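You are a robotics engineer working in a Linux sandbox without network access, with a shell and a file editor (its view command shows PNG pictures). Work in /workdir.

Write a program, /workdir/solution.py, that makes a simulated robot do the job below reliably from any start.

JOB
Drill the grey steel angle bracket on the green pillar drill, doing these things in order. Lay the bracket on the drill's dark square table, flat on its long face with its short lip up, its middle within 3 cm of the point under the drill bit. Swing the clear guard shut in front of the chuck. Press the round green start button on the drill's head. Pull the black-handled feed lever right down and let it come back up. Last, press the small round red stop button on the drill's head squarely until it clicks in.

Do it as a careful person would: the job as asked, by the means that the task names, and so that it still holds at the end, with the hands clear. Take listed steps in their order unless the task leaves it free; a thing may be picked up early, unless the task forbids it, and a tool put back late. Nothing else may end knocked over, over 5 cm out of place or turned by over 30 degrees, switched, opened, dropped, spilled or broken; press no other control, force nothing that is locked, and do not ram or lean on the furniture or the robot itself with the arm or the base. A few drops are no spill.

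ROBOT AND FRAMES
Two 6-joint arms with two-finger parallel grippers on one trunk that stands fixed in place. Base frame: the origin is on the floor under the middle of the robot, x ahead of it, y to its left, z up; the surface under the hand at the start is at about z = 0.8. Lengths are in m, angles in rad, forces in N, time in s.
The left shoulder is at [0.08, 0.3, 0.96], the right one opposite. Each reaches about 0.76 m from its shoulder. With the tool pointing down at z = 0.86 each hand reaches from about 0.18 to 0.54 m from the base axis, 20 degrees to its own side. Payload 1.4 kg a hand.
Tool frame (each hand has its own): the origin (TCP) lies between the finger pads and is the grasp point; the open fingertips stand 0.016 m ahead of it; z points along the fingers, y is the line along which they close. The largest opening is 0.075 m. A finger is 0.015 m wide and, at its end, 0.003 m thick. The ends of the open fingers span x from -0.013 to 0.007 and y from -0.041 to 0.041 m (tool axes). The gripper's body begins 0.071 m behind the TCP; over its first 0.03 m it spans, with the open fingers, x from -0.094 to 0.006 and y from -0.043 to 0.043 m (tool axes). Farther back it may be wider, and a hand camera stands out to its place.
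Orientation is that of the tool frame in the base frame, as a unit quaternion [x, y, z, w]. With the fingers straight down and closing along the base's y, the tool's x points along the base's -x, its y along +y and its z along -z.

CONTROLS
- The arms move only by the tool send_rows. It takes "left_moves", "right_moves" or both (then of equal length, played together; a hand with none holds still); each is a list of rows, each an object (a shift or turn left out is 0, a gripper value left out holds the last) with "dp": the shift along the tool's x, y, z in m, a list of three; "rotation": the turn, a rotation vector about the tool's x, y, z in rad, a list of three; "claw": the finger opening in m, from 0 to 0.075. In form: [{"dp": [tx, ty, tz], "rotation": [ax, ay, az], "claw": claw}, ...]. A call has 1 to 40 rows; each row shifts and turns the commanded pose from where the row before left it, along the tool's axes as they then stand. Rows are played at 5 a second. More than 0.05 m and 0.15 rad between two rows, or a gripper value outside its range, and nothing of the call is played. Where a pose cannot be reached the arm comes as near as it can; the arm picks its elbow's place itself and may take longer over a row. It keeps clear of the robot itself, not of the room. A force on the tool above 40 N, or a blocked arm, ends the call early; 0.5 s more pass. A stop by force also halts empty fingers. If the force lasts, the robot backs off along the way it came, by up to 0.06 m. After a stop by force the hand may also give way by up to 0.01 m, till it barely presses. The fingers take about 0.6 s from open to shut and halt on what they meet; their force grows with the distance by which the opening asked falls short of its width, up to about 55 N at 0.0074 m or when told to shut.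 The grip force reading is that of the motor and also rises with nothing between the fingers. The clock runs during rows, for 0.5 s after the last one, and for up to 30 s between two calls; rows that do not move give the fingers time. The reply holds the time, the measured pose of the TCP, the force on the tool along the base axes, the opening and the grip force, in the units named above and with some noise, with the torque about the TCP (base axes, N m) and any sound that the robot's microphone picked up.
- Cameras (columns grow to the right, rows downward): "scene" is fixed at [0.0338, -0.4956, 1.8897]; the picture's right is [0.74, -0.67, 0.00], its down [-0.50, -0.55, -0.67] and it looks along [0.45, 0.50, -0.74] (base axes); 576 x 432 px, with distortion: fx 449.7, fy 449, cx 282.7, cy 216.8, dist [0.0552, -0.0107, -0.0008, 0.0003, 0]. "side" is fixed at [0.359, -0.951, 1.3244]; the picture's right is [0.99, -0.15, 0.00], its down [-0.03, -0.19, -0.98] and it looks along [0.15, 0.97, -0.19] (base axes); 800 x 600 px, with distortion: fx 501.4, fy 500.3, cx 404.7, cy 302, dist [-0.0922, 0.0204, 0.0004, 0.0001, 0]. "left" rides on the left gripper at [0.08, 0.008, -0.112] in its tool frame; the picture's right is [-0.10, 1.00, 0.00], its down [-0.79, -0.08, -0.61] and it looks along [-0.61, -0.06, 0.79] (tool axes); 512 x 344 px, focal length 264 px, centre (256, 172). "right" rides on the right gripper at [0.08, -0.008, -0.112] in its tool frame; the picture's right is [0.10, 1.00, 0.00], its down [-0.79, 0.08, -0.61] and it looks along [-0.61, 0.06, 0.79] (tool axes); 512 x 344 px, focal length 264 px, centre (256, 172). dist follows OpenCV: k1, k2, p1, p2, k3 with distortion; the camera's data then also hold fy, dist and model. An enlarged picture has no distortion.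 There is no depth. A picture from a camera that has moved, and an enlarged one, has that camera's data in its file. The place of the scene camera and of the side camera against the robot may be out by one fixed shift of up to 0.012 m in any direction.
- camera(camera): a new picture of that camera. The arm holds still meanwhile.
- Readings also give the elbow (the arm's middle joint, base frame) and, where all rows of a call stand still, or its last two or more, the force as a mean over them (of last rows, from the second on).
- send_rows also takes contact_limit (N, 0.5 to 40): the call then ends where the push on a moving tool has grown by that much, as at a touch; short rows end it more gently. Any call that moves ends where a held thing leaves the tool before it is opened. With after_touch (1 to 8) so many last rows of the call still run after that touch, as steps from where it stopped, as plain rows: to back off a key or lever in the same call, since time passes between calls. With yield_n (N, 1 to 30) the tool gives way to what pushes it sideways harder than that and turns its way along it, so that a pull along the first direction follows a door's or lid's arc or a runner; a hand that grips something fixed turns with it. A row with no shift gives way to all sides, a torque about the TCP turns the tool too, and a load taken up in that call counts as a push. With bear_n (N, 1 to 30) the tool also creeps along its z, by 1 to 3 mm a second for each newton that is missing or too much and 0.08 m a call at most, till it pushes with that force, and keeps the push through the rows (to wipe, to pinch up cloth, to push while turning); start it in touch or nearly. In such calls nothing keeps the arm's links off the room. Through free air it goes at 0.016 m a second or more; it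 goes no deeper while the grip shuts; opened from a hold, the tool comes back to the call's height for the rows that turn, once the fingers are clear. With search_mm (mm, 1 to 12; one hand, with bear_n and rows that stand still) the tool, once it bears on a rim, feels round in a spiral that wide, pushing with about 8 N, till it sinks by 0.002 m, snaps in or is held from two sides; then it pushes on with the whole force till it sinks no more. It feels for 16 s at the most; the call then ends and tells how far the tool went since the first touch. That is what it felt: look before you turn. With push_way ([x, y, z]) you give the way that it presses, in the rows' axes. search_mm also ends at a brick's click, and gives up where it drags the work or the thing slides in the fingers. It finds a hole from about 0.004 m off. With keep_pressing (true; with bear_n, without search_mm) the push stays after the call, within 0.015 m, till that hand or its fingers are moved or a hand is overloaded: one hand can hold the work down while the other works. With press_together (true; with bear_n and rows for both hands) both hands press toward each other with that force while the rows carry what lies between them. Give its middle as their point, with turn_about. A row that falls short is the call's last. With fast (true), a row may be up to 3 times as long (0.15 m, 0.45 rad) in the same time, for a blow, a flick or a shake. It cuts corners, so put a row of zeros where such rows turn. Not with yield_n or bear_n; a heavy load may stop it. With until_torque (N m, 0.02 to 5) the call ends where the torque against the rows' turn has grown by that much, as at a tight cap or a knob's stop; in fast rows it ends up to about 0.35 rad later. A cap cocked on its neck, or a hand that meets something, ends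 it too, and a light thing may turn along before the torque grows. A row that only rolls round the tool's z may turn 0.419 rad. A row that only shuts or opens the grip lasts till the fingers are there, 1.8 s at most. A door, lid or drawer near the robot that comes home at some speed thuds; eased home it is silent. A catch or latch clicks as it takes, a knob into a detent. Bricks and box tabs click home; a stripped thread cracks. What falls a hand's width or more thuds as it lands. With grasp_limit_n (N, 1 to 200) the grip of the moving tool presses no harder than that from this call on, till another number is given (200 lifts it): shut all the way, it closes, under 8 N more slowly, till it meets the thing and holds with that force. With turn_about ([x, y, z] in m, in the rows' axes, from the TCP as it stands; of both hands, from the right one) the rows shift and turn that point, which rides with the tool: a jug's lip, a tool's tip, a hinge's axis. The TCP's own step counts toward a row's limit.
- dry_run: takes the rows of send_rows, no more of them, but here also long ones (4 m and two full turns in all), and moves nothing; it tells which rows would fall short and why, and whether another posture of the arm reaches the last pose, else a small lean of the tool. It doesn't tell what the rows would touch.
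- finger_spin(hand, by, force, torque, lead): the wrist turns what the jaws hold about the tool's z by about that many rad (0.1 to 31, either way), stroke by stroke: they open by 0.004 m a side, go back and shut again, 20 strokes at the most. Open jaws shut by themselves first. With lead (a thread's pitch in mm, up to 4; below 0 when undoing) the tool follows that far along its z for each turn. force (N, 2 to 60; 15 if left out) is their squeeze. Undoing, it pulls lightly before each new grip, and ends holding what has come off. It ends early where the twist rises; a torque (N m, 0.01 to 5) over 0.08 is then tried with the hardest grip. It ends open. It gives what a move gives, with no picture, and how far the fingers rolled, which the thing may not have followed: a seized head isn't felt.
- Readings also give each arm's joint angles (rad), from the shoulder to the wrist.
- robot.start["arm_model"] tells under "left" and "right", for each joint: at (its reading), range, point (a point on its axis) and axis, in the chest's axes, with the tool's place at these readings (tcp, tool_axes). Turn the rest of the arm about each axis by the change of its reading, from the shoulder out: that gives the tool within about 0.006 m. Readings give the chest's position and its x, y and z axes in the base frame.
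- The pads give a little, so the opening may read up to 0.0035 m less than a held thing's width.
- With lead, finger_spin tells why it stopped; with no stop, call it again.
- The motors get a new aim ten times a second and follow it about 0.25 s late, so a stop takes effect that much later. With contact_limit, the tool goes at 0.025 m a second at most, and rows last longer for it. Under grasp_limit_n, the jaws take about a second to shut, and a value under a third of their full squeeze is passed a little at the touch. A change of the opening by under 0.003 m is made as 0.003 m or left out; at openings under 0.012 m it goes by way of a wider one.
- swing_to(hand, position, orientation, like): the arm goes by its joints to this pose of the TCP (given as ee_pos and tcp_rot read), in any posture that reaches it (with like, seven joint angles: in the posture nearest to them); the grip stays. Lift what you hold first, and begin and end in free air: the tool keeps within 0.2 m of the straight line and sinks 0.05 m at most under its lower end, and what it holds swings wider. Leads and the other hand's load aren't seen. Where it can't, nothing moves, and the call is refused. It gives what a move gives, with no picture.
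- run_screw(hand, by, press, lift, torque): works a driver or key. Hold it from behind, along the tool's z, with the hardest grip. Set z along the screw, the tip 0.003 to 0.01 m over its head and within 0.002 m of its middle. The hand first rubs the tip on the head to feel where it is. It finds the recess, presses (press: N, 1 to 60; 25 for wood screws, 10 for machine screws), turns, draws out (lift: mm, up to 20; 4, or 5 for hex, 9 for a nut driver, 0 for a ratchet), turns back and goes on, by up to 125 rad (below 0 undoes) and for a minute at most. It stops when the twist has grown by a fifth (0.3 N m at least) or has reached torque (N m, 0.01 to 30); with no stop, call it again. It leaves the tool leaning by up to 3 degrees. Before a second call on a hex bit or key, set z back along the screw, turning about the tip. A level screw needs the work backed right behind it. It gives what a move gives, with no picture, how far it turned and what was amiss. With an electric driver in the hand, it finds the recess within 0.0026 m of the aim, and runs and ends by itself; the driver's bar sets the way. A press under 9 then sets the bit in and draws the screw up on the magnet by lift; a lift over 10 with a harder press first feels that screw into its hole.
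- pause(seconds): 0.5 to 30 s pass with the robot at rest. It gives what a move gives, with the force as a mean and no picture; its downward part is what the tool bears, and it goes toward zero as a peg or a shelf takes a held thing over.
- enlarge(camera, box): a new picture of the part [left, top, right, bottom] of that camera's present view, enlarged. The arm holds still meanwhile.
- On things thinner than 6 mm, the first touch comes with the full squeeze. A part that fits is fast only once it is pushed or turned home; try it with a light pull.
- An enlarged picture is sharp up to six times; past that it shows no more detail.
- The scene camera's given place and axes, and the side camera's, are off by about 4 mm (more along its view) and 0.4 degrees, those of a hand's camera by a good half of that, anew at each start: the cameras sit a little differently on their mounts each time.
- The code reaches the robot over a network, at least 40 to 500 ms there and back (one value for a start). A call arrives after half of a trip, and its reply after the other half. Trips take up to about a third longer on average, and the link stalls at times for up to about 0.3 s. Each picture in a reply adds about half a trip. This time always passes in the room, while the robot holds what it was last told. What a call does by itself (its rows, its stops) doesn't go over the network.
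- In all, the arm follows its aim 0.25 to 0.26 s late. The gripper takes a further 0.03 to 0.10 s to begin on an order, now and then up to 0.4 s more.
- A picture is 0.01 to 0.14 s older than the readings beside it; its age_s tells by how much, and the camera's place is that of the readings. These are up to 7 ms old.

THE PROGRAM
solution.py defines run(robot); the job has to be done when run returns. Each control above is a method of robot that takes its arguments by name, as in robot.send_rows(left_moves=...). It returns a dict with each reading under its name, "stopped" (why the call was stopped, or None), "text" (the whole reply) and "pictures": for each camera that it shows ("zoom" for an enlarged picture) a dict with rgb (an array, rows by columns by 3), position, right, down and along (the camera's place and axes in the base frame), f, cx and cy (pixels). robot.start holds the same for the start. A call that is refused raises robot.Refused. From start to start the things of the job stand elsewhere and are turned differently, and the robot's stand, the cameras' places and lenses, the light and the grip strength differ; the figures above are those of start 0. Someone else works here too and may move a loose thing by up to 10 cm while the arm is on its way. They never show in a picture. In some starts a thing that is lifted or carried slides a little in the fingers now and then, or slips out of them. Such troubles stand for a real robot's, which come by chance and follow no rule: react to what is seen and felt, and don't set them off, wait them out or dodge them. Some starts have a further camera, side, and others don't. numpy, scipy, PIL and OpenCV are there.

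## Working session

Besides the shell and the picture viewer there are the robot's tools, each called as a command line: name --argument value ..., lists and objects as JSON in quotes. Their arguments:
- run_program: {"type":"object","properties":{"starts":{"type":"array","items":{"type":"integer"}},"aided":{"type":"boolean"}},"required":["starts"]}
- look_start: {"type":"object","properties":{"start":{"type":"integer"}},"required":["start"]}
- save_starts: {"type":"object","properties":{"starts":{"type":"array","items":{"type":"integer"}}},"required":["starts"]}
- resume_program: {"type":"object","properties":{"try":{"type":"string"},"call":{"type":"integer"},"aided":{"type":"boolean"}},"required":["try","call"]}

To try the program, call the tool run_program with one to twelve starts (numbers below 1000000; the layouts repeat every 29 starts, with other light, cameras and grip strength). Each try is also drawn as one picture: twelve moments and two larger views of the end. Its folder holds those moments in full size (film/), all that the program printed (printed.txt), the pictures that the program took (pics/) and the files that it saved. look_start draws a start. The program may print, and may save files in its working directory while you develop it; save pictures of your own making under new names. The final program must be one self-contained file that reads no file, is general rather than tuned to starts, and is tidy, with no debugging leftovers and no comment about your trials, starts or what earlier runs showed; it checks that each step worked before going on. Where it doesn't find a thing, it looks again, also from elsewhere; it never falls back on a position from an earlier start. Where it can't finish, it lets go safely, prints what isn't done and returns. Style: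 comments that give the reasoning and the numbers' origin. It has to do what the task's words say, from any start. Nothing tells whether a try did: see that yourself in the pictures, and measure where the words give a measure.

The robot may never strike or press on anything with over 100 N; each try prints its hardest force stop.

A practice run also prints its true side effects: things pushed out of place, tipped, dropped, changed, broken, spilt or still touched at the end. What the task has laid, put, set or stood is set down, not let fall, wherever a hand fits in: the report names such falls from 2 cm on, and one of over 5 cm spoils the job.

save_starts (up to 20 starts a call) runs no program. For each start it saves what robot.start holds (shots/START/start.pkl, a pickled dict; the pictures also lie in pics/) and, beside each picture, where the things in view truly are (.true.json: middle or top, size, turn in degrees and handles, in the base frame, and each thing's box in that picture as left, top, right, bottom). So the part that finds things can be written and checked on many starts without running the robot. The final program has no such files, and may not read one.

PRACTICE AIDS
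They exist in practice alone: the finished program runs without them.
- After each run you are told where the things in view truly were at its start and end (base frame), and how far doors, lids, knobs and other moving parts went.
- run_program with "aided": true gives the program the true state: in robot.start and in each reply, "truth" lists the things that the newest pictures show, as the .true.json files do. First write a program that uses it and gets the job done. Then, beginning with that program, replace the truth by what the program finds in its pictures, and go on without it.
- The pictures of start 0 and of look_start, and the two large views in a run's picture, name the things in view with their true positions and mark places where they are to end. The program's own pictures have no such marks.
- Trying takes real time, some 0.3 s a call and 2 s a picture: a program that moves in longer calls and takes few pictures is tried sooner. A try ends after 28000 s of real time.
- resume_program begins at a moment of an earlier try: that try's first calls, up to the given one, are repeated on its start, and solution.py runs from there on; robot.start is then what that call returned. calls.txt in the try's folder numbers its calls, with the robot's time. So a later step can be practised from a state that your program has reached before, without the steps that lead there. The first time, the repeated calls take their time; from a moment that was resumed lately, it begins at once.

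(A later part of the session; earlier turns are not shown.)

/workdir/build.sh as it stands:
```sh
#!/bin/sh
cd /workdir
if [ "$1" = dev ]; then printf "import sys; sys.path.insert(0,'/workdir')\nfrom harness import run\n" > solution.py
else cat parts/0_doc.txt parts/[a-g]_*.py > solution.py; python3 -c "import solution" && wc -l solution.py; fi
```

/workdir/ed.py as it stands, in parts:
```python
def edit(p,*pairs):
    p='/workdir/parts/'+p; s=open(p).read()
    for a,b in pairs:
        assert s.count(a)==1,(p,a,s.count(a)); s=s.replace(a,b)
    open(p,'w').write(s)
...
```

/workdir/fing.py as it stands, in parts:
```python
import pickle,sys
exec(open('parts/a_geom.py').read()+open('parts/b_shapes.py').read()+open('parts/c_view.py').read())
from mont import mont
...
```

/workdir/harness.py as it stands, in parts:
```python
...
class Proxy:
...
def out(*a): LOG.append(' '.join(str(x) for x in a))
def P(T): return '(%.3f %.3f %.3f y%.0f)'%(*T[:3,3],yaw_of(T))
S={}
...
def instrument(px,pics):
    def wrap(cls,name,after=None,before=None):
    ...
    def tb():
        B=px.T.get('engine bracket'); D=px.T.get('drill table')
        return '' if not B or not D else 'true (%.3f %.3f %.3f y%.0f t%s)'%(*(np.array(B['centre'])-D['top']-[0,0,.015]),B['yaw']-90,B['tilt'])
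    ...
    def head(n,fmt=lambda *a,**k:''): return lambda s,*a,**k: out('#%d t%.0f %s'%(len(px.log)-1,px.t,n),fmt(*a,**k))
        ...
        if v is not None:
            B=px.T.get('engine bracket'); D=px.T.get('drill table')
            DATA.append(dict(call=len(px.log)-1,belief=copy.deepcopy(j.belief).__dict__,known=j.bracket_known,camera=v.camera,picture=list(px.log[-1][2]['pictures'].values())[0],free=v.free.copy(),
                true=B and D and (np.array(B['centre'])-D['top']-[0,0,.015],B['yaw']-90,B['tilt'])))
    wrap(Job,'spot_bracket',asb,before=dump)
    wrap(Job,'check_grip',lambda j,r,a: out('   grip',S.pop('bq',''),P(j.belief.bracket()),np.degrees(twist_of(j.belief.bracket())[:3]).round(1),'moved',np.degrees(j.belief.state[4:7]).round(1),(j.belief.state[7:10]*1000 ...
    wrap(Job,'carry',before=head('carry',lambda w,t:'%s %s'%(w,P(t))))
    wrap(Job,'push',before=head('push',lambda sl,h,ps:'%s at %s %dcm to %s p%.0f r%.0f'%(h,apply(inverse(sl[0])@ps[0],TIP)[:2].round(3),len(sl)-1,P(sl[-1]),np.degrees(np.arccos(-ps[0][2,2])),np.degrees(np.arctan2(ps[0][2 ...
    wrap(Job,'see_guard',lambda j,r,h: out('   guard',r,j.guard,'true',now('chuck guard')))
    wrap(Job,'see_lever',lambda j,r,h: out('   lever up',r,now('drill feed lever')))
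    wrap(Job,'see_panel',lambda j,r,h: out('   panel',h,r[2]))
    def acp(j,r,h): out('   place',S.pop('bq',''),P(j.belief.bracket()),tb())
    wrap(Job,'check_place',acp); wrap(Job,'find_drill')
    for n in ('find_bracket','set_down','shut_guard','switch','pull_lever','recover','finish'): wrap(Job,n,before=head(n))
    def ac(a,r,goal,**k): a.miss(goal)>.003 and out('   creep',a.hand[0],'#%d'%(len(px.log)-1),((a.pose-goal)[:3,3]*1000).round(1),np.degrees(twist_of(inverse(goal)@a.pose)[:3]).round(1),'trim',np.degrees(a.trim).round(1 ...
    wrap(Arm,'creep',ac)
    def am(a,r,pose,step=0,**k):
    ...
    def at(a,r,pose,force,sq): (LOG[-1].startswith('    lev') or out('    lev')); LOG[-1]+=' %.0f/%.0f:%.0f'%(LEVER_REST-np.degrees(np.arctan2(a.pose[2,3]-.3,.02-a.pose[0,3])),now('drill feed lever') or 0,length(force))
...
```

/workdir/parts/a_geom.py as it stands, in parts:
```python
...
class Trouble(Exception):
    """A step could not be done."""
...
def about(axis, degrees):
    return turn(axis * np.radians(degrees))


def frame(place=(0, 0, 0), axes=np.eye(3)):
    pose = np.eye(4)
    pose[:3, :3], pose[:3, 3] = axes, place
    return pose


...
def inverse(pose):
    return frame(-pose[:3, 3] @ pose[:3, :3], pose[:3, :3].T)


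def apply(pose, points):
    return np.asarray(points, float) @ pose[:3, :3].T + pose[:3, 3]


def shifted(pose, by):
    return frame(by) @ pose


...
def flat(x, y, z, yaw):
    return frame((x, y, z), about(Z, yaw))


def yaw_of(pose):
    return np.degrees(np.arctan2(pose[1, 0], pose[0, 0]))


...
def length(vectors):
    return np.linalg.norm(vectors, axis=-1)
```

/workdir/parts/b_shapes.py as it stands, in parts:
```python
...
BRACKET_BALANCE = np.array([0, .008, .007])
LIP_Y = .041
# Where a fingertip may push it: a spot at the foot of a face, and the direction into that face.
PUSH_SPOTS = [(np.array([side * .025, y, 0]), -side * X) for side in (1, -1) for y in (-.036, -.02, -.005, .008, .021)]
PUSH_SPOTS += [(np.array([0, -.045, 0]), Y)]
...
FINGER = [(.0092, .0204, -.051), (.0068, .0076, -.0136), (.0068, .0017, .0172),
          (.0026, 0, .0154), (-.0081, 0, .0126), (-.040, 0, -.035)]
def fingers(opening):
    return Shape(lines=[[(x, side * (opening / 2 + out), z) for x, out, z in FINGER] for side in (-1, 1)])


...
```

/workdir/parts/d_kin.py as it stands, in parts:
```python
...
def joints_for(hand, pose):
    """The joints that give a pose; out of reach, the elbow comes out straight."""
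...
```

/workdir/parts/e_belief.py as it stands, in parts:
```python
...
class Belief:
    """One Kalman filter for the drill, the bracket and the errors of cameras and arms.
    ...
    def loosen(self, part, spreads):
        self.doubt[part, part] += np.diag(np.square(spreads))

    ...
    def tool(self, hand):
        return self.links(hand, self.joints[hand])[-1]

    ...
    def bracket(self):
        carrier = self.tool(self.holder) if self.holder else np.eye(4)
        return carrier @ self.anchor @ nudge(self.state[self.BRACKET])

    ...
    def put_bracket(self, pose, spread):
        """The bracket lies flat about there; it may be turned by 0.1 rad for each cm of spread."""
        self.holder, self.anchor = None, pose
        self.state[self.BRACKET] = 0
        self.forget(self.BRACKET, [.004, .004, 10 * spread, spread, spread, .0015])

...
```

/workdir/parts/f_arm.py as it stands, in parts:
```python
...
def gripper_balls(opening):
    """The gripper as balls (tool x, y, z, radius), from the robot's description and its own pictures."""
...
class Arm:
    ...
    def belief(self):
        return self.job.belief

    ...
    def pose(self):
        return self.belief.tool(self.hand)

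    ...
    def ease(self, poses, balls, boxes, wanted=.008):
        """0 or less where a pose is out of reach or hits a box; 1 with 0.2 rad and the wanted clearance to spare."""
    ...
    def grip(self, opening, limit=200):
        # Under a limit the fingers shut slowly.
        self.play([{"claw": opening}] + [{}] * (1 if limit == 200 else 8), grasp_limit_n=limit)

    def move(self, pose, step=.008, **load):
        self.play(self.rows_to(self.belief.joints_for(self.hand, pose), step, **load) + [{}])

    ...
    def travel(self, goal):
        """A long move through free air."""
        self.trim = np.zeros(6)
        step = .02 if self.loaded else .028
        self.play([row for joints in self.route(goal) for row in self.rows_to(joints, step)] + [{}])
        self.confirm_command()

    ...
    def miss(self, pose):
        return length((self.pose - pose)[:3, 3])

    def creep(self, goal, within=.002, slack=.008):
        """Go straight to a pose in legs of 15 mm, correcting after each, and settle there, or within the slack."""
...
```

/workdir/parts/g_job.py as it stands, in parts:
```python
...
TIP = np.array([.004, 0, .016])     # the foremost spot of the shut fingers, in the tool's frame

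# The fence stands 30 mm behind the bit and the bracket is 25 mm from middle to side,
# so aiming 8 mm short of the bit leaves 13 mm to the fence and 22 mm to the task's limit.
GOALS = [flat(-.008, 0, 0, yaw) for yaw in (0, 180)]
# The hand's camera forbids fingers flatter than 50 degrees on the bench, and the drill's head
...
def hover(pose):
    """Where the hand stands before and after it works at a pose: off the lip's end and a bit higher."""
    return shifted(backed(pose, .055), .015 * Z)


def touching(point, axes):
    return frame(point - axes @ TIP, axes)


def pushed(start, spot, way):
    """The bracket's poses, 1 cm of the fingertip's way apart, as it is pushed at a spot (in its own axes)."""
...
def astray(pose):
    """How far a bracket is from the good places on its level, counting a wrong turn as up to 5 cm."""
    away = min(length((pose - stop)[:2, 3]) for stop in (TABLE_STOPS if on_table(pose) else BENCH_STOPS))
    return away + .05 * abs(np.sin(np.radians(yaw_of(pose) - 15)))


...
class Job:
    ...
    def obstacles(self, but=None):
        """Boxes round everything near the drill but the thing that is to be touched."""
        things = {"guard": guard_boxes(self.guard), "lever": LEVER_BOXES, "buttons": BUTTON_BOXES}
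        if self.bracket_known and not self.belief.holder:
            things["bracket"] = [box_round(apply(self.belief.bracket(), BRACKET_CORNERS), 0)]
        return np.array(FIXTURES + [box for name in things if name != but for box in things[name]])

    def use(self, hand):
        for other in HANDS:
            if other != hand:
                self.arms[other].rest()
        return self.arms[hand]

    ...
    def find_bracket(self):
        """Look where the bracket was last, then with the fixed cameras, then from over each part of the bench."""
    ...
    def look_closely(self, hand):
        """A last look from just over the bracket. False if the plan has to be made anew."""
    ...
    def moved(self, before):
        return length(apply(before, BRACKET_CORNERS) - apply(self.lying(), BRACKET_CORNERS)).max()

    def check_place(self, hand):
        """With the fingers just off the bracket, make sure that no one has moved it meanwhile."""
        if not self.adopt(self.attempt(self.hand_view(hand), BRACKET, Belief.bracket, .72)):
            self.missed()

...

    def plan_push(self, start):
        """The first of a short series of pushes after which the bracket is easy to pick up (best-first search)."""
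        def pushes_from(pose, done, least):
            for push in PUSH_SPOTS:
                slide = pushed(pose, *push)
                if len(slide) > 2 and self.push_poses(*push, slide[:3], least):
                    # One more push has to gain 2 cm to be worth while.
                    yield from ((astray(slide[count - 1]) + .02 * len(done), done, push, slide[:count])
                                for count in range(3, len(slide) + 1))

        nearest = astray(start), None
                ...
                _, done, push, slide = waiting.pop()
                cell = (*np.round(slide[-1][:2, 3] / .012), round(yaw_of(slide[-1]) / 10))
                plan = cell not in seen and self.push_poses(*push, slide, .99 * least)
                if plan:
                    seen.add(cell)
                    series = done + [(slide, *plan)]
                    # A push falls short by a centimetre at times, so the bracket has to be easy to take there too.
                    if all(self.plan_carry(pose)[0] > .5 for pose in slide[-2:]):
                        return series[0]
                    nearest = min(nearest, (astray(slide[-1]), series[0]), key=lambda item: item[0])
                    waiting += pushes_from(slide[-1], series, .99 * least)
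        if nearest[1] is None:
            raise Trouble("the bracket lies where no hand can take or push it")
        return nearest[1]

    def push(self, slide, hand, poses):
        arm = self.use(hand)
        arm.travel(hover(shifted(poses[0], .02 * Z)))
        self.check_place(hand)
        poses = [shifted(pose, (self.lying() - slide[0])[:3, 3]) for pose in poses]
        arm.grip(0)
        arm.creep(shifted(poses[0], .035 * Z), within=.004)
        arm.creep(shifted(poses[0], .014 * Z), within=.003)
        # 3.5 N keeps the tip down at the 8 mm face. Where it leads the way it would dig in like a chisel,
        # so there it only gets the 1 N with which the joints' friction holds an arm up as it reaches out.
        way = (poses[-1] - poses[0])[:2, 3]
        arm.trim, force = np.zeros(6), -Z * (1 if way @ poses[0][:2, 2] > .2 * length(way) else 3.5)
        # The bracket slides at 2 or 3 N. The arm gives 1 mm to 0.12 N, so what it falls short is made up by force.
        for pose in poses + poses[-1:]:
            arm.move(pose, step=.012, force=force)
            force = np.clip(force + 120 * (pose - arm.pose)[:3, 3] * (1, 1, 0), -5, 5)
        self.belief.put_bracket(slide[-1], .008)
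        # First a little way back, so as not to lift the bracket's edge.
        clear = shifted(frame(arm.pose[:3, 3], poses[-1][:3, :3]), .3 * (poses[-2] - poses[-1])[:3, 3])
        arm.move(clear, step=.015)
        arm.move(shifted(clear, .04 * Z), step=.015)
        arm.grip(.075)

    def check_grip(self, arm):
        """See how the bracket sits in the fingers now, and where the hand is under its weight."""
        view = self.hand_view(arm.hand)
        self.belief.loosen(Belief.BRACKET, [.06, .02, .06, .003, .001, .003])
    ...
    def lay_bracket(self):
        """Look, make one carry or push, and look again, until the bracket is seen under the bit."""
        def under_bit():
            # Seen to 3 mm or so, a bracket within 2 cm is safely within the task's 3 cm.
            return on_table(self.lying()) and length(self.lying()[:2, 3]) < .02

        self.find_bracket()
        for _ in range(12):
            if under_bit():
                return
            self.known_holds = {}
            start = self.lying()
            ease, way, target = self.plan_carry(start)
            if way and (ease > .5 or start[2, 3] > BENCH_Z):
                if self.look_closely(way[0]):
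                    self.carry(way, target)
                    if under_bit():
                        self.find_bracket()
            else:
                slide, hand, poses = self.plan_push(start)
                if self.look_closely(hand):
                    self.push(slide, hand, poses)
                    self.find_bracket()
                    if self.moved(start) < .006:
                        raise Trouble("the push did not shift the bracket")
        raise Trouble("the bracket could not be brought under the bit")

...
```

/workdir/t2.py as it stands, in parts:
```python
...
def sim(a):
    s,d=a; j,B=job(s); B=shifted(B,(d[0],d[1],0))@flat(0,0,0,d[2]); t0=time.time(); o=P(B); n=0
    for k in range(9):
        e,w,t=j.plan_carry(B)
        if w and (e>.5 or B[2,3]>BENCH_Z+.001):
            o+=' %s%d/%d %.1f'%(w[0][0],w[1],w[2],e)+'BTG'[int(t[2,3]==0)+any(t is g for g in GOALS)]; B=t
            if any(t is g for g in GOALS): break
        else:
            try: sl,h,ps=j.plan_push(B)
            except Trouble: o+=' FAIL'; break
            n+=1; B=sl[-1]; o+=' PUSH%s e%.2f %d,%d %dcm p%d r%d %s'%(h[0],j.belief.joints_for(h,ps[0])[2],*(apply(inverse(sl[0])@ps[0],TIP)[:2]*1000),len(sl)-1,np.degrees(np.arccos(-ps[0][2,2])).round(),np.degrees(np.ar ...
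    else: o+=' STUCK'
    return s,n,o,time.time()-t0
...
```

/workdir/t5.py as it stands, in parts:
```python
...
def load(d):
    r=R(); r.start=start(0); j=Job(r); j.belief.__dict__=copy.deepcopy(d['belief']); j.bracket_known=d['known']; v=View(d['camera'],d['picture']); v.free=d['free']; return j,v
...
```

run_program --starts '[86,28]' --aided true

```text
start 86: the program ran to its end; ended at 67 s after 43 calls; force stops 0; side effects: none; picture: runs/056_start86/film.png
truly, at the start (base frame, m): engine bracket middle [0.712, 0.03, 0.815], turned 90.0 degrees; drill table top [0.6, 0.2, 0.92], turned -90.0 degrees; chuck guard middle [0.583, 0.317, 1.076], turned to 90.0 degrees (shut 0.0, open 100.0); pillar drill start button middle [0.526, 0.228, 1.25], slid to -0.0 (shut 0.0, open 0.004); drill feed lever middle [0.541, 0.111, 1.305], turned to -0.0 degrees (shut 0.0, open 100.0); pillar drill stop button middle [0.526, 0.172, 1.25], slid to -0.0 (shut 0.0, open 0.004); wire wheel stop button middle [0.531, -0.465, 0.86], slid to -0.0 (shut 0.0, open 0.004); drill chuck middle [0.6, 0.2, 1.069], turned to 0.0 degrees (shut 0.0, open 360.0); wire brush wheel middle [0.62, -0.58, 0.96], turned to 0.0 degrees (shut 0.0, open 360.0); drill quill middle [0.6, 0.2, 1.143], slid to -0.0 (shut 0.0, open 0.08); hand tools drawer middle [0.553, 0.0, 0.659], slid to 0.0 (shut 0.0, open 0.359)
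truly, at the end (base frame, m): engine bracket middle [0.712, -0.027, 0.815], turned 90.0 degrees; drill table top [0.6, 0.2, 0.92], turned -90.0 degrees; chuck guard middle [0.583, 0.317, 1.076], turned to 90.0 degrees (shut 0.0, open 100.0); pillar drill start button middle [0.526, 0.228, 1.25], slid to -0.0 (shut 0.0, open 0.004); drill feed lever middle [0.541, 0.111, 1.305], turned to -0.0 degrees (shut 0.0, open 100.0); pillar drill stop button middle [0.526, 0.172, 1.25], slid to -0.0 (shut 0.0, open 0.004); drill chuck middle [0.6, 0.2, 1.069], turned to 0.0 degrees (shut 0.0, open 360.0); hand tools drawer middle [0.553, 0.0, 0.659], slid to 0.0 (shut 0.0, open 0.359); drill quill middle [0.6, 0.2, 1.143], slid to -0.0 (shut 0.0, open 0.08); shop rag middle [0.843, -0.135, 0.805], its own corners [[0.899, -0.192, 0.801], [0.901, -0.185, 0.802], [0.897, -0.183, 0.804], [0.883, -0.189, 0.806]], 33% lying open; wire wheel start button middle [0.531, -0.41, 0.86], slid to -0.0 (shut 0.0, open 0.004)
truly, parts that move: chuck guard turns from 0 (shut) to 100 (open) degrees: 90 at the start, 90 to 90 on the way, 90 at the end; pillar drill start button slides from 0 (shut) to 4 (open) mm: -0 at the start, -0 to -0 on the way, -0 at the end; drill feed lever turns from 0 (shut) to 100 (open) degrees: -0 at the start, -0 to -0 on the way, -0 at the end; pillar drill stop button slides from 0 (shut) to 4 (open) mm: -0 at the start, -0 to -0 on the way, -0 at the end; wire wheel stop button slides from 0 (shut) to 4 (open) mm: -0 at the start, -0 to -0 on the way, -0 at the end; drill chuck turns from 0 (shut) to 360 (open) degrees: 0 at the start, 0 to 0 on the way, 0 at the end; wire brush wheel turns from 0 (shut) to 360 (open) degrees: 0 at the start, 0 to 0 on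 the way, 0 at the end; drill quill slides from 0 (shut) to 80 (open) mm: -0 at the start, -0 to -0 on the way, -0 at the end
['g_job.py", line 747, in repeat', '  File "solution.py", line 36, in lay', 'RuntimeError: enough']
calls 44 t 67.1 cpu 13

start 28: the program ran to its end; ended at 106 s after 56 calls; force stops 0; side effects: none; picture: runs/056_start28/film.png
truly, at the start (base frame, m): engine bracket middle [0.712, 0.03, 0.815], turned 90.0 degrees; drill table top [0.6, 0.2, 0.92], turned -90.0 degrees; chuck guard middle [0.583, 0.317, 1.076], turned to 90.0 degrees (shut 0.0, open 100.0); pillar drill start button middle [0.526, 0.228, 1.25], slid to -0.0 (shut 0.0, open 0.004); drill feed lever middle [0.541, 0.111, 1.305], turned to -0.0 degrees (shut 0.0, open 100.0); pillar drill stop button middle [0.526, 0.172, 1.25], slid to -0.0 (shut 0.0, open 0.004); wire wheel start button middle [0.531, -0.41, 0.86], slid to -0.0 (shut 0.0, open 0.004); wire wheel stop button middle [0.531, -0.465, 0.86], slid to -0.0 (shut 0.0, open 0.004); drill chuck middle [0.6, 0.2, 1.069], turned to 0.0 degrees (shut 0.0, open 360.0); wire brush wheel middle [0.62, -0.58, 0.96], turned to 0.0 degrees (shut 0.0, open 360.0); drill quill middle [0.6, 0.2, 1.143], slid to -0.0 (shut 0.0, open 0.08); hand tools drawer middle [0.553, 0.0, 0.659], slid to 0.0 (shut 0.0, open 0.359)
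truly, at the end (base frame, m): engine bracket middle [0.628, -0.03, 0.815], turned 105.0 degrees; drill table top [0.6, 0.2, 0.92], turned -90.0 degrees; chuck guard middle [0.583, 0.317, 1.076], turned to 90.0 degrees (shut 0.0, open 100.0); pillar drill start button middle [0.526, 0.228, 1.25], slid to -0.0 (shut 0.0, open 0.004); drill feed lever middle [0.541, 0.111, 1.305], turned to -0.0 degrees (shut 0.0, open 100.0); pillar drill stop button middle [0.526, 0.172, 1.25], slid to -0.0 (shut 0.0, open 0.004); drill chuck middle [0.6, 0.2, 1.069], turned to 0.0 degrees (shut 0.0, open 360.0); drill quill middle [0.6, 0.2, 1.143], slid to -0.0 (shut 0.0, open 0.08); hand tools drawer middle [0.553, 0.0, 0.659], slid to 0.0 (shut 0.0, open 0.359); shop rag middle [0.843, -0.135, 0.805], its own corners [[0.899, -0.192, 0.801], [0.901, -0.185, 0.802], [0.897, -0.183, 0.804], [0.883, -0.189, 0.806]], 33% lying open; wire wheel start button middle [0.531, -0.41, 0.86], slid to -0.0 (shut 0.0, open 0.004)
truly, parts that move: chuck guard turns from 0 (shut) to 100 (open) degrees: 90 at the start, 90 to 90 on the way, 90 at the end; pillar drill start button slides from 0 (shut) to 4 (open) mm: -0 at the start, -0 to -0 on the way, -0 at the end; drill feed lever turns from 0 (shut) to 100 (open) degrees: -0 at the start, -0 to -0 on the way, -0 at the end; pillar drill stop button slides from 0 (shut) to 4 (open) mm: -0 at the start, -0 to -0 on the way, -0 at the end; wire wheel start button slides from 0 (shut) to 4 (open) mm: -0 at the start, -0 to -0 on the way, -0 at the end; wire wheel stop button slides from 0 (shut) to 4 (open) mm: -0 at the start, -0 to -0 on the way, -0 at the end; drill chuck turns from 0 (shut) to 360 (open) degrees: 0 at the start, 0 to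 0 on the way, 0 at the end; wire brush wheel turns from 0 (shut) to 360 (open) degrees: 0 at the start, 0 to 0 on the way, 0 at the end
Trying again: the bracket seems to have been moved
['g_job.py", line 747, in repeat', '  File "solution.py", line 36, in lay', 'RuntimeError: enough']
calls 57 t 105.7 cpu 18
```

```bash
cd /workdir && for s in 86 28; do grep -vE "lag|gauge|find_b|place" runs/056_start$s/dev.txt | cut -c1-200; done
```

```text
#6 t16 finish 
   spot True [0.87, 0.75, 0.61] (0.112 -0.170 -0.120 y0) true (0.112 -0.170 -0.120 y0 t0)
   spot True [0.98, 0.85] (0.112 -0.170 -0.119 y-0) true (0.112 -0.170 -0.120 y0 t0)
TRY 63 -70
   20 high tip [  1.4 -28.7  22.3] q1.00 seen [ -2.8 -27.8  21.4] aim [ -0.2 -30.1   8.7] p63 elb 0.79 B [ 112. -170.] 0.0 0
   22 over tip [ -0.1 -29.2   9.8] q1.00 seen [ -1.1 -30.7   7.8] aim [ -0.  -30.    8.6] p62 elb 0.76 B [ 112. -170.] 0.0 0
   24 on tip [ -0.5 -29.1   6.2] q1.00 seen [ -0.6 -30.8   5.9] aim [ -0.  -30.    8.6] p62 elb 0.76 B [ 112. -170.] 0.0 0
   26 F tip [  1.3 -33.8   6.4] q1.00 seen [ -1.  -32.4   6.3] aim [ -0.3 -33.    6.6] p63 elb 0.79 B [ 113. -171.] 1.0 0
   28 F tip [  2.3 -36.1   6.6] q1.00 seen [ -1.5 -33.1   6.6] aim [ -1.1 -39.9   6.6] p64 elb 0.83 B [ 114. -173.] 2.0 0
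   30 F tip [  4.6 -49.2   6.3] q1.00 seen [ -3.2 -35.2   7.6] aim [ -2.2 -49.9   6.6] p64 elb 0.88 B [ 117. -186.] 1.0 0
   32 F tip [  3.3 -60.6   6.6] q0.00 seen None aim [ -3.3 -59.8   6.6] p64 elb 0.95 B [ 116. -198.] 1.0 0
   34 F tip [  1.  -69.7   6. ] q0.00 seen None aim [ -4.4 -69.8   6.6] p64 elb 1.01 B [ 114. -207.] 1.0 0
   36 F tip [  0.3 -79.4   6.4] q0.00 seen None aim [ -5.5 -79.7   6.6] p64 elb 1.05 B [ 114. -216.] 1.0 0
   38 F tip [ -1.3 -90.    6.2] q0.00 seen None aim [ -6.6 -89.6   6.6] p64 elb 1.11 B [ 112. -227.] 1.0 0
   spot True [1.0, 1.0, 1.0] (0.111 -0.227 -0.120 y0) true (0.112 -0.227 -0.120 y0 t0)
g_job.py", line 781, in run g_job.py", line 747, in repeat   File "solution.py", line 36, in lay RuntimeError: enough
calls 44 t 67.1 cpu 13
#6 t18 finish 
   spot True [0.83, 0.83, 0.79] (0.112 -0.170 -0.120 y-0) true (0.112 -0.170 -0.120 y0 t0)
   spot True [0.99, 0.82] (0.113 -0.169 -0.119 y-0) true (0.112 -0.170 -0.120 y0 t0)
TRY 63 -70
PRINT Trying again: the bracket seems to have been moved
#13 t40 recover 
   spot True [0.97, 0.97, 0.97] (0.024 -0.172 -0.119 y22) true (0.024 -0.173 -0.120 y23 t0)
   spot True [0.99, 0.79] (0.024 -0.173 -0.119 y22) true (0.024 -0.173 -0.120 y23 t0)
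   spot True [0.99, 0.79] (0.024 -0.173 -0.119 y22) true (0.024 -0.173 -0.120 y23 t0)
TRY 63 -70
   30 high tip [  0.2 -29.5  22.8] q0.99 seen [ -1.7 -29.3  21.4] aim [ -0.1 -30.    8.7] p63 elb 1.46 B [  24. -173.] 23.0 0
   32 over tip [ -0.8 -29.9  10.7] q0.98 seen [ -2.5 -30.8   9.3] aim [ -0.  -30.    8.7] p63 elb 1.45 B [  24. -173.] 23.0 0
   35 over tip [  0.8 -30.   10.7] q1.00 seen [ -0.8 -30.5   9.1] aim [ -0.  -30.    8.7] p63 elb 1.45 B [  24. -173.] 23.0 0
   37 on tip [  1.1 -30.3   6.1] q1.00 seen [ -0.  -30.9   6. ] aim [ -0.  -30.    8.7] p63 elb 1.45 B [  24. -173.] 23.0 0
   39 F tip [  0.8 -34.1   6.5] q1.00 seen [  0.4 -32.5   5.8] aim [ -1.3 -32.7   6.7] p63 elb 1.46 B [  24. -173.] 22.0 0
   41 F tip [  0.1 -38.9   6.3] q1.00 seen [  0.  -33.    6.1] aim [ -4.4 -39.    6.7] p64 elb 1.48 B [  25. -178.] 21.0 0
   43 F tip [ -3.9 -51.6   6.1] q0.00 seen None aim [ -8.7 -48.    6.7] p64 elb 1.51 B [  27. -191.] 21.0 0
   45 F tip [ -9.2 -60.    6.2] q0.00 seen None aim [-13.1 -57.    6.7] p64 elb 1.55 B [  27. -200.] 18.0 0
   47 F tip [-13.  -68.5   5.7] q0.00 seen None aim [-17.5 -66.    6.7] p64 elb 1.58 B [  28. -209.] 16.0 0
   49 F tip [-17.2 -78.    5.7] q0.00 seen None aim [-21.8 -75.    6.7] p64 elb 1.61 B [  28. -219.] 15.0 0
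   51 F tip [-21.6 -87.3   5.7] q0.00 seen None aim [-26.2 -84.    6.7] p64 elb 1.64 B [  28. -230.] 15.0 0
   spot True [1.0, 1.0, 1.0] (0.027 -0.230 -0.120 y14) true (0.028 -0.230 -0.120 y15 t0)
g_job.py", line 781, in run g_job.py", line 747, in repeat   File "solution.py", line 36, in lay RuntimeError: enough
calls 57 t 105.7 cpu 18
```

```bash
cd /workdir && cat ed.py && python3 - <<'E'
import glob,pickle,numpy as np
R=[]
for f in sorted(glob.glob('runs/04[4-9]_*/calls.pkl')+glob.glob('runs/052_*/calls.pkl')):
    L=pickle.load(open(f,'rb')); T={}; got=None
    for n,k,o in L:
        for t in o.get('truth',[]) or []: T[t['name']]=t
        if T.get('chuck guard',{}).get('now',90)<45 and 'engine bracket' in T: got=(np.array(T['engine bracket']['centre'])-T['drill table']['top'])[:2]*1000; break
    if got is not None: R.append(got.round())
R=np.array(R); print(len(R)); print(sorted(R[:,0].astype(int).tolist())); print(sorted(R[:,1].astype(int).tolist()))
E
cat > e50.py <<'E'
from ed import *
edit('b_shapes.py',('''LIP_Y = .041
''','''LIP_Y = .041
OUTER_HOLE = np.array([0, -.030, .008])     # 7 mm wide, like the one at the flange's middle
'''))
edit('g_job.py',
('''# The fence stands 30 mm behind the bit and the bracket is 25 mm from middle to side,
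# so aiming 8 mm short of the bit leaves 13 mm to the fence and 22 mm to the task's limit.
GOALS = [flat(-.008, 0, 0, yaw) for yaw in (0, 180)]''',
'''# Aiming 10 mm short of the bit leaves 15 mm to the fence and 20 mm to the task's limit.
# It also keeps the bit out of the flange's middle hole, in which it would snatch the bracket round.
GOALS = [flat(-.010, 0, 0, yaw) for yaw in (0, 180)]'''),
('''def touching(point, axes):
    return frame(point - axes @ TIP, axes)
''','''def touching(point, axes, tip=TIP):
    return frame(point - axes @ tip, axes)


def hooked(bracket, axes):
    """The tool's pose with the shut fingers' lowest corner on the outer hole."""
    return touching(apply(bracket, OUTER_HOLE), axes, np.multiply(FINGER[2], (1, -np.sign(axes[2, 1]), 1)))
'''),
('''    def plan_push(self, start):
        """The first of a short series of pushes after which the bracket is easy to pick up (best-first search)."""
''','''    def plan_drag(self, start, least):
        """A slide, a hand and its axes that draw the bracket along by its outer hole, or None.

        The hole is 3 cm nearer than the far face. With the tool rolled by 70 degrees the fingertip dips
        into it with a steep side foremost, which holds across the arm and 30 degrees toward the robot.
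        """
        balls, boxes = gripper_balls(0), self.obstacles(but="bracket")
        for (hand, arm), side in itertools.product(self.arms.items(), (-1, 1)):
            heading = arm.heading(apply(start, OUTER_HOLE))
            axes, way = aim(heading, 63, 70 * side), about(Z, heading + 120 * side - yaw_of(start)) @ X
            slide = pushed(start, BRACKET_BALANCE, way)
            poses = [hooked(pose, axes) for pose in slide]
            # The free end has to lead, or the lip would swing round against the fingers.
            if (way[1] < -.5 and len(slide) > 3 and astray(slide[-1]) < astray(start)
                    and arm.ease(poses, balls, boxes, wanted=.004) > least):
                return slide, hand, axes
        return None

    def plan_slide(self, start):
        """How to slide a bracket that is hard to pick up: the method, the slide, the hand and its manner.

        That is the first of a short series of pushes after which it is easy (best-first search), or else a drag.
        """
'''),
('''                        return series[0]
''','''                        return (self.push, *series[0])
'''),
('''                    waiting += pushes_from(slide[-1], series, .99 * least)
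        if nearest[1] is None:
            raise Trouble("the bracket lies where no hand can take or push it")
        return nearest[1]
''','''                    waiting += pushes_from(slide[-1], series, .99 * least)
            plan = self.plan_drag(start, .99 * least)
            if plan:
                return (self.drag, *plan)
        if nearest[1] is None:
            raise Trouble("the bracket lies where no hand can take or slide it")
        return (self.push, *nearest[1])

    def drag(self, slide, hand, axes):
        arm = self.use(hand)
        arm.travel(hover(shifted(hooked(slide[0], axes), .02 * Z)))
        self.check_place(hand)
        arm.grip(0)
        # The hole forgives 2 mm and the stretched arm is up to 4 mm off its readings, so it is led in by sight.
        for height in (.012, .002, .002, .002):
            arm.creep(shifted(hooked(self.belief.bracket(), axes), height * Z), within=max(height / 4, .0012))
            self.belief.loosen(Belief.SHIFT[hand], [.004] * 3)
            self.check_place(hand)
            if arm.miss(shifted(hooked(self.belief.bracket(), axes), .001 * Z)) < .002:
                break
        # The tip sinks in by 2 mm. 3 N keep it there, and 2 N are about what the bracket slides at.
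        first, way = shifted(hooked(self.belief.bracket(), axes), -.002 * Z), (slide[-1] - slide[0])[:3, 3]
        arm.move(first, force=-3 * Z)
        for share in np.linspace(.05, 1, len(slide)):
            arm.move(shifted(first, share * way), step=.006, force=2 * way / length(way) - 3 * Z)
        self.belief.put_bracket(slide[-1], .008)
        arm.trim = np.zeros(6)
        arm.move(frame(arm.pose[:3, 3], axes))
        arm.move(shifted(arm.pose, .04 * Z), step=.015)
        arm.grip(.075)
'''),
('''        """Look, make one carry or push, and look again''','''        """Look, make one carry or slide, and look again'''),
('''                slide, hand, poses = self.plan_push(start)
                if self.look_closely(hand):
                    self.push(slide, hand, poses)
                    self.find_bracket()
                    if self.moved(start) < .006:
                        raise Trouble("the push did not shift the bracket")''',
'''                method, slide, hand, manner = self.plan_slide(start)
                if self.look_closely(hand):
                    method(slide, hand, manner)
                    self.find_bracket()
                    if self.moved(start) < .006:
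                        raise Trouble("the bracket did not slide")'''))
E
python3 e50.py
python3 - <<'E'
import re
s=open('/workdir/harness.py').read()
s=s.replace("    wrap(Job,'see_guard'","    wrap(Job,'drag',before=head('drag',lambda sl,h,ax:'%s %dcm to %s'%(h,len(sl)-1,P(sl[-1]))))\n    wrap(Job,'see_guard'")
s=s.replace("def acp(j,r,h): out('   place',S.pop('bq',''),P(j.belief.bracket()),tb())","def acp(j,r,h): out('   place',S.pop('bq',''),P(j.belief.bracket()),tb(),'corner',(apply(inverse(j.belief.bracket())@j.belief.tool(h),FINGER[2])*1000).round(1),'elb %.2f'%j.belief.joints[h][2])")
open('/workdir/harness.py','w').write(s)
s=open('/workdir/t2.py').read()
s=s.replace("try: sl,h,ps=j.plan_push(B)","try: m,sl,h,ps=j.plan_slide(B)")
s=s.replace("            n+=1; B=sl[-1];","""            if m==j.drag:
                n+=1; way=(sl[-1]-sl[0])[:3,3]; a=(np.degrees(np.arctan2(way[1],way[0]))+90-yaw_of(B)+180)%360-180; c=frame(OUTER_HOLE)
                o+=' DRAG%s e%.2f %dcm'%(h[0],j.belief.joints_for(h,hooked(B,ps))[2],len(sl)-1); B=sl[-1]@c@flat(0,0,0,a*(1-np.exp(-length(way)/.1)))@inverse(c); o+=P(B); continue
            n+=1; B=sl[-1];""")
open('/workdir/t2.py','w').write(s)
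E
OMP_NUM_THREADS=1 python3 t2.py
```

```text
def edit(p,*pairs):
    p='/workdir/parts/'+p; s=open(p).read()
    for a,b in pairs:
        assert s.count(a)==1,(p,a,s.count(a)); s=s.replace(a,b)
    open(p,'w').write(s)
def swap(p,a,b,new):
    p='/workdir/parts/'+p; s=open(p).read(); i=s.index(a); j=s.index(b,i+1); open(p,'w').write(s[:i]+new+s[j:])
26
[-10, -10, -8, -8, -8, -8, -8, -8, -8, -8, -7, -7, -7, -7, -6, -6, -6, -6, -5, -5, -5, -4, -4, -4, -3, -3]
[-3, -3, -2, -2, -1, -1, -1, 0, 0, 0, 0, 0, 1, 1, 1, 1, 1, 1, 2, 2, 3, 3, 3, 3, 4, 6]
1 (-.029 -.176 0) PUSHr e1.02 34,20 7cm p50 r0 (-.091 -.191 18) PUSHr e1.39 34,8 7cm p44 r0 (-.158 -.212 18) r0/66 1.0T l0/74 1.0G 0s
3 (.104 -.230 0) DRAGr e1.17 7cm(.083 -.295 -11) PUSHr e0.75 34,21 7cm p50 r90 (.020 -.295 6) r0/50 1.0T l0/74 1.0G 1s
12 (-.058 -.172 0) PUSHr e1.63 -33,-36 2cm p44 r0 (-.048 -.171 14) PUSHr e1.10 34,21 7cm p44 r45 (-.105 -.201 32) PUSHr e1.49 34,-5 7cm p44 r0 (-.169 -.225 14) r0/66 1.0T l0/74 1.0G 1s
15 (-.036 -.177 0) PUSHr e0.83 34,20 7cm p44 r0 (-.098 -.192 18) PUSHr e1.44 34,7 7cm p44 r0 (-.165 -.213 18) r0/66 1.0T l0/74 1.0G 0s
22 (.098 -.229 0) DRAGr e1.22 7cm(.077 -.294 -11) PUSHr e0.83 33,21 7cm p50 r90 (.014 -.295 6) r0/50 1.0T l0/74 1.0G 1s
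24 (-.141 -.165 0) PUSHr e1.92 34,8 5cm p44 r0 (-.191 -.165 0) r0/74 1.0G 0s
26 (-.089 -.186 0) PUSHr e1.57 34,20 7cm p44 r0 (-.151 -.199 18) l0/74 1.0G 0s
28 (.112 -.170 0) DRAGr e1.00 7cm(.107 -.240 -3) PUSHr e0.73 34,-35 2cm p50 r90 (.096 -.236 -16) PUSHr e0.77 33,-5 7cm p50 r90 (.035 -.205 -33) PUSHr e0.92 34,21 7cm p44 r90 (-.024 -.181 -16) PUSHr e0.94 34,21 5cm p44 r0 (-.069 -.176 -3) PUSHr e1.82 -34,-36 3cm p44 r0 (-.054 -.175 18) PUSHr e1.18 34,8 7cm p44 r0 (-.120 -.198 18) PUSHr e1.65 34,8 6cm p44 r0 (-.177 -.217 18) l0/74 1.0G 5s
```

```bash
cd /workdir && ./build.sh dev && python3 -c "print([(s,s%29) for s in (86,51010,115,144,2903,2922,51004)])"
```

```text
[(86, 28), (51010, 28), (115, 28), (144, 28), (2903, 3), (2922, 22), (51004, 22)]
```

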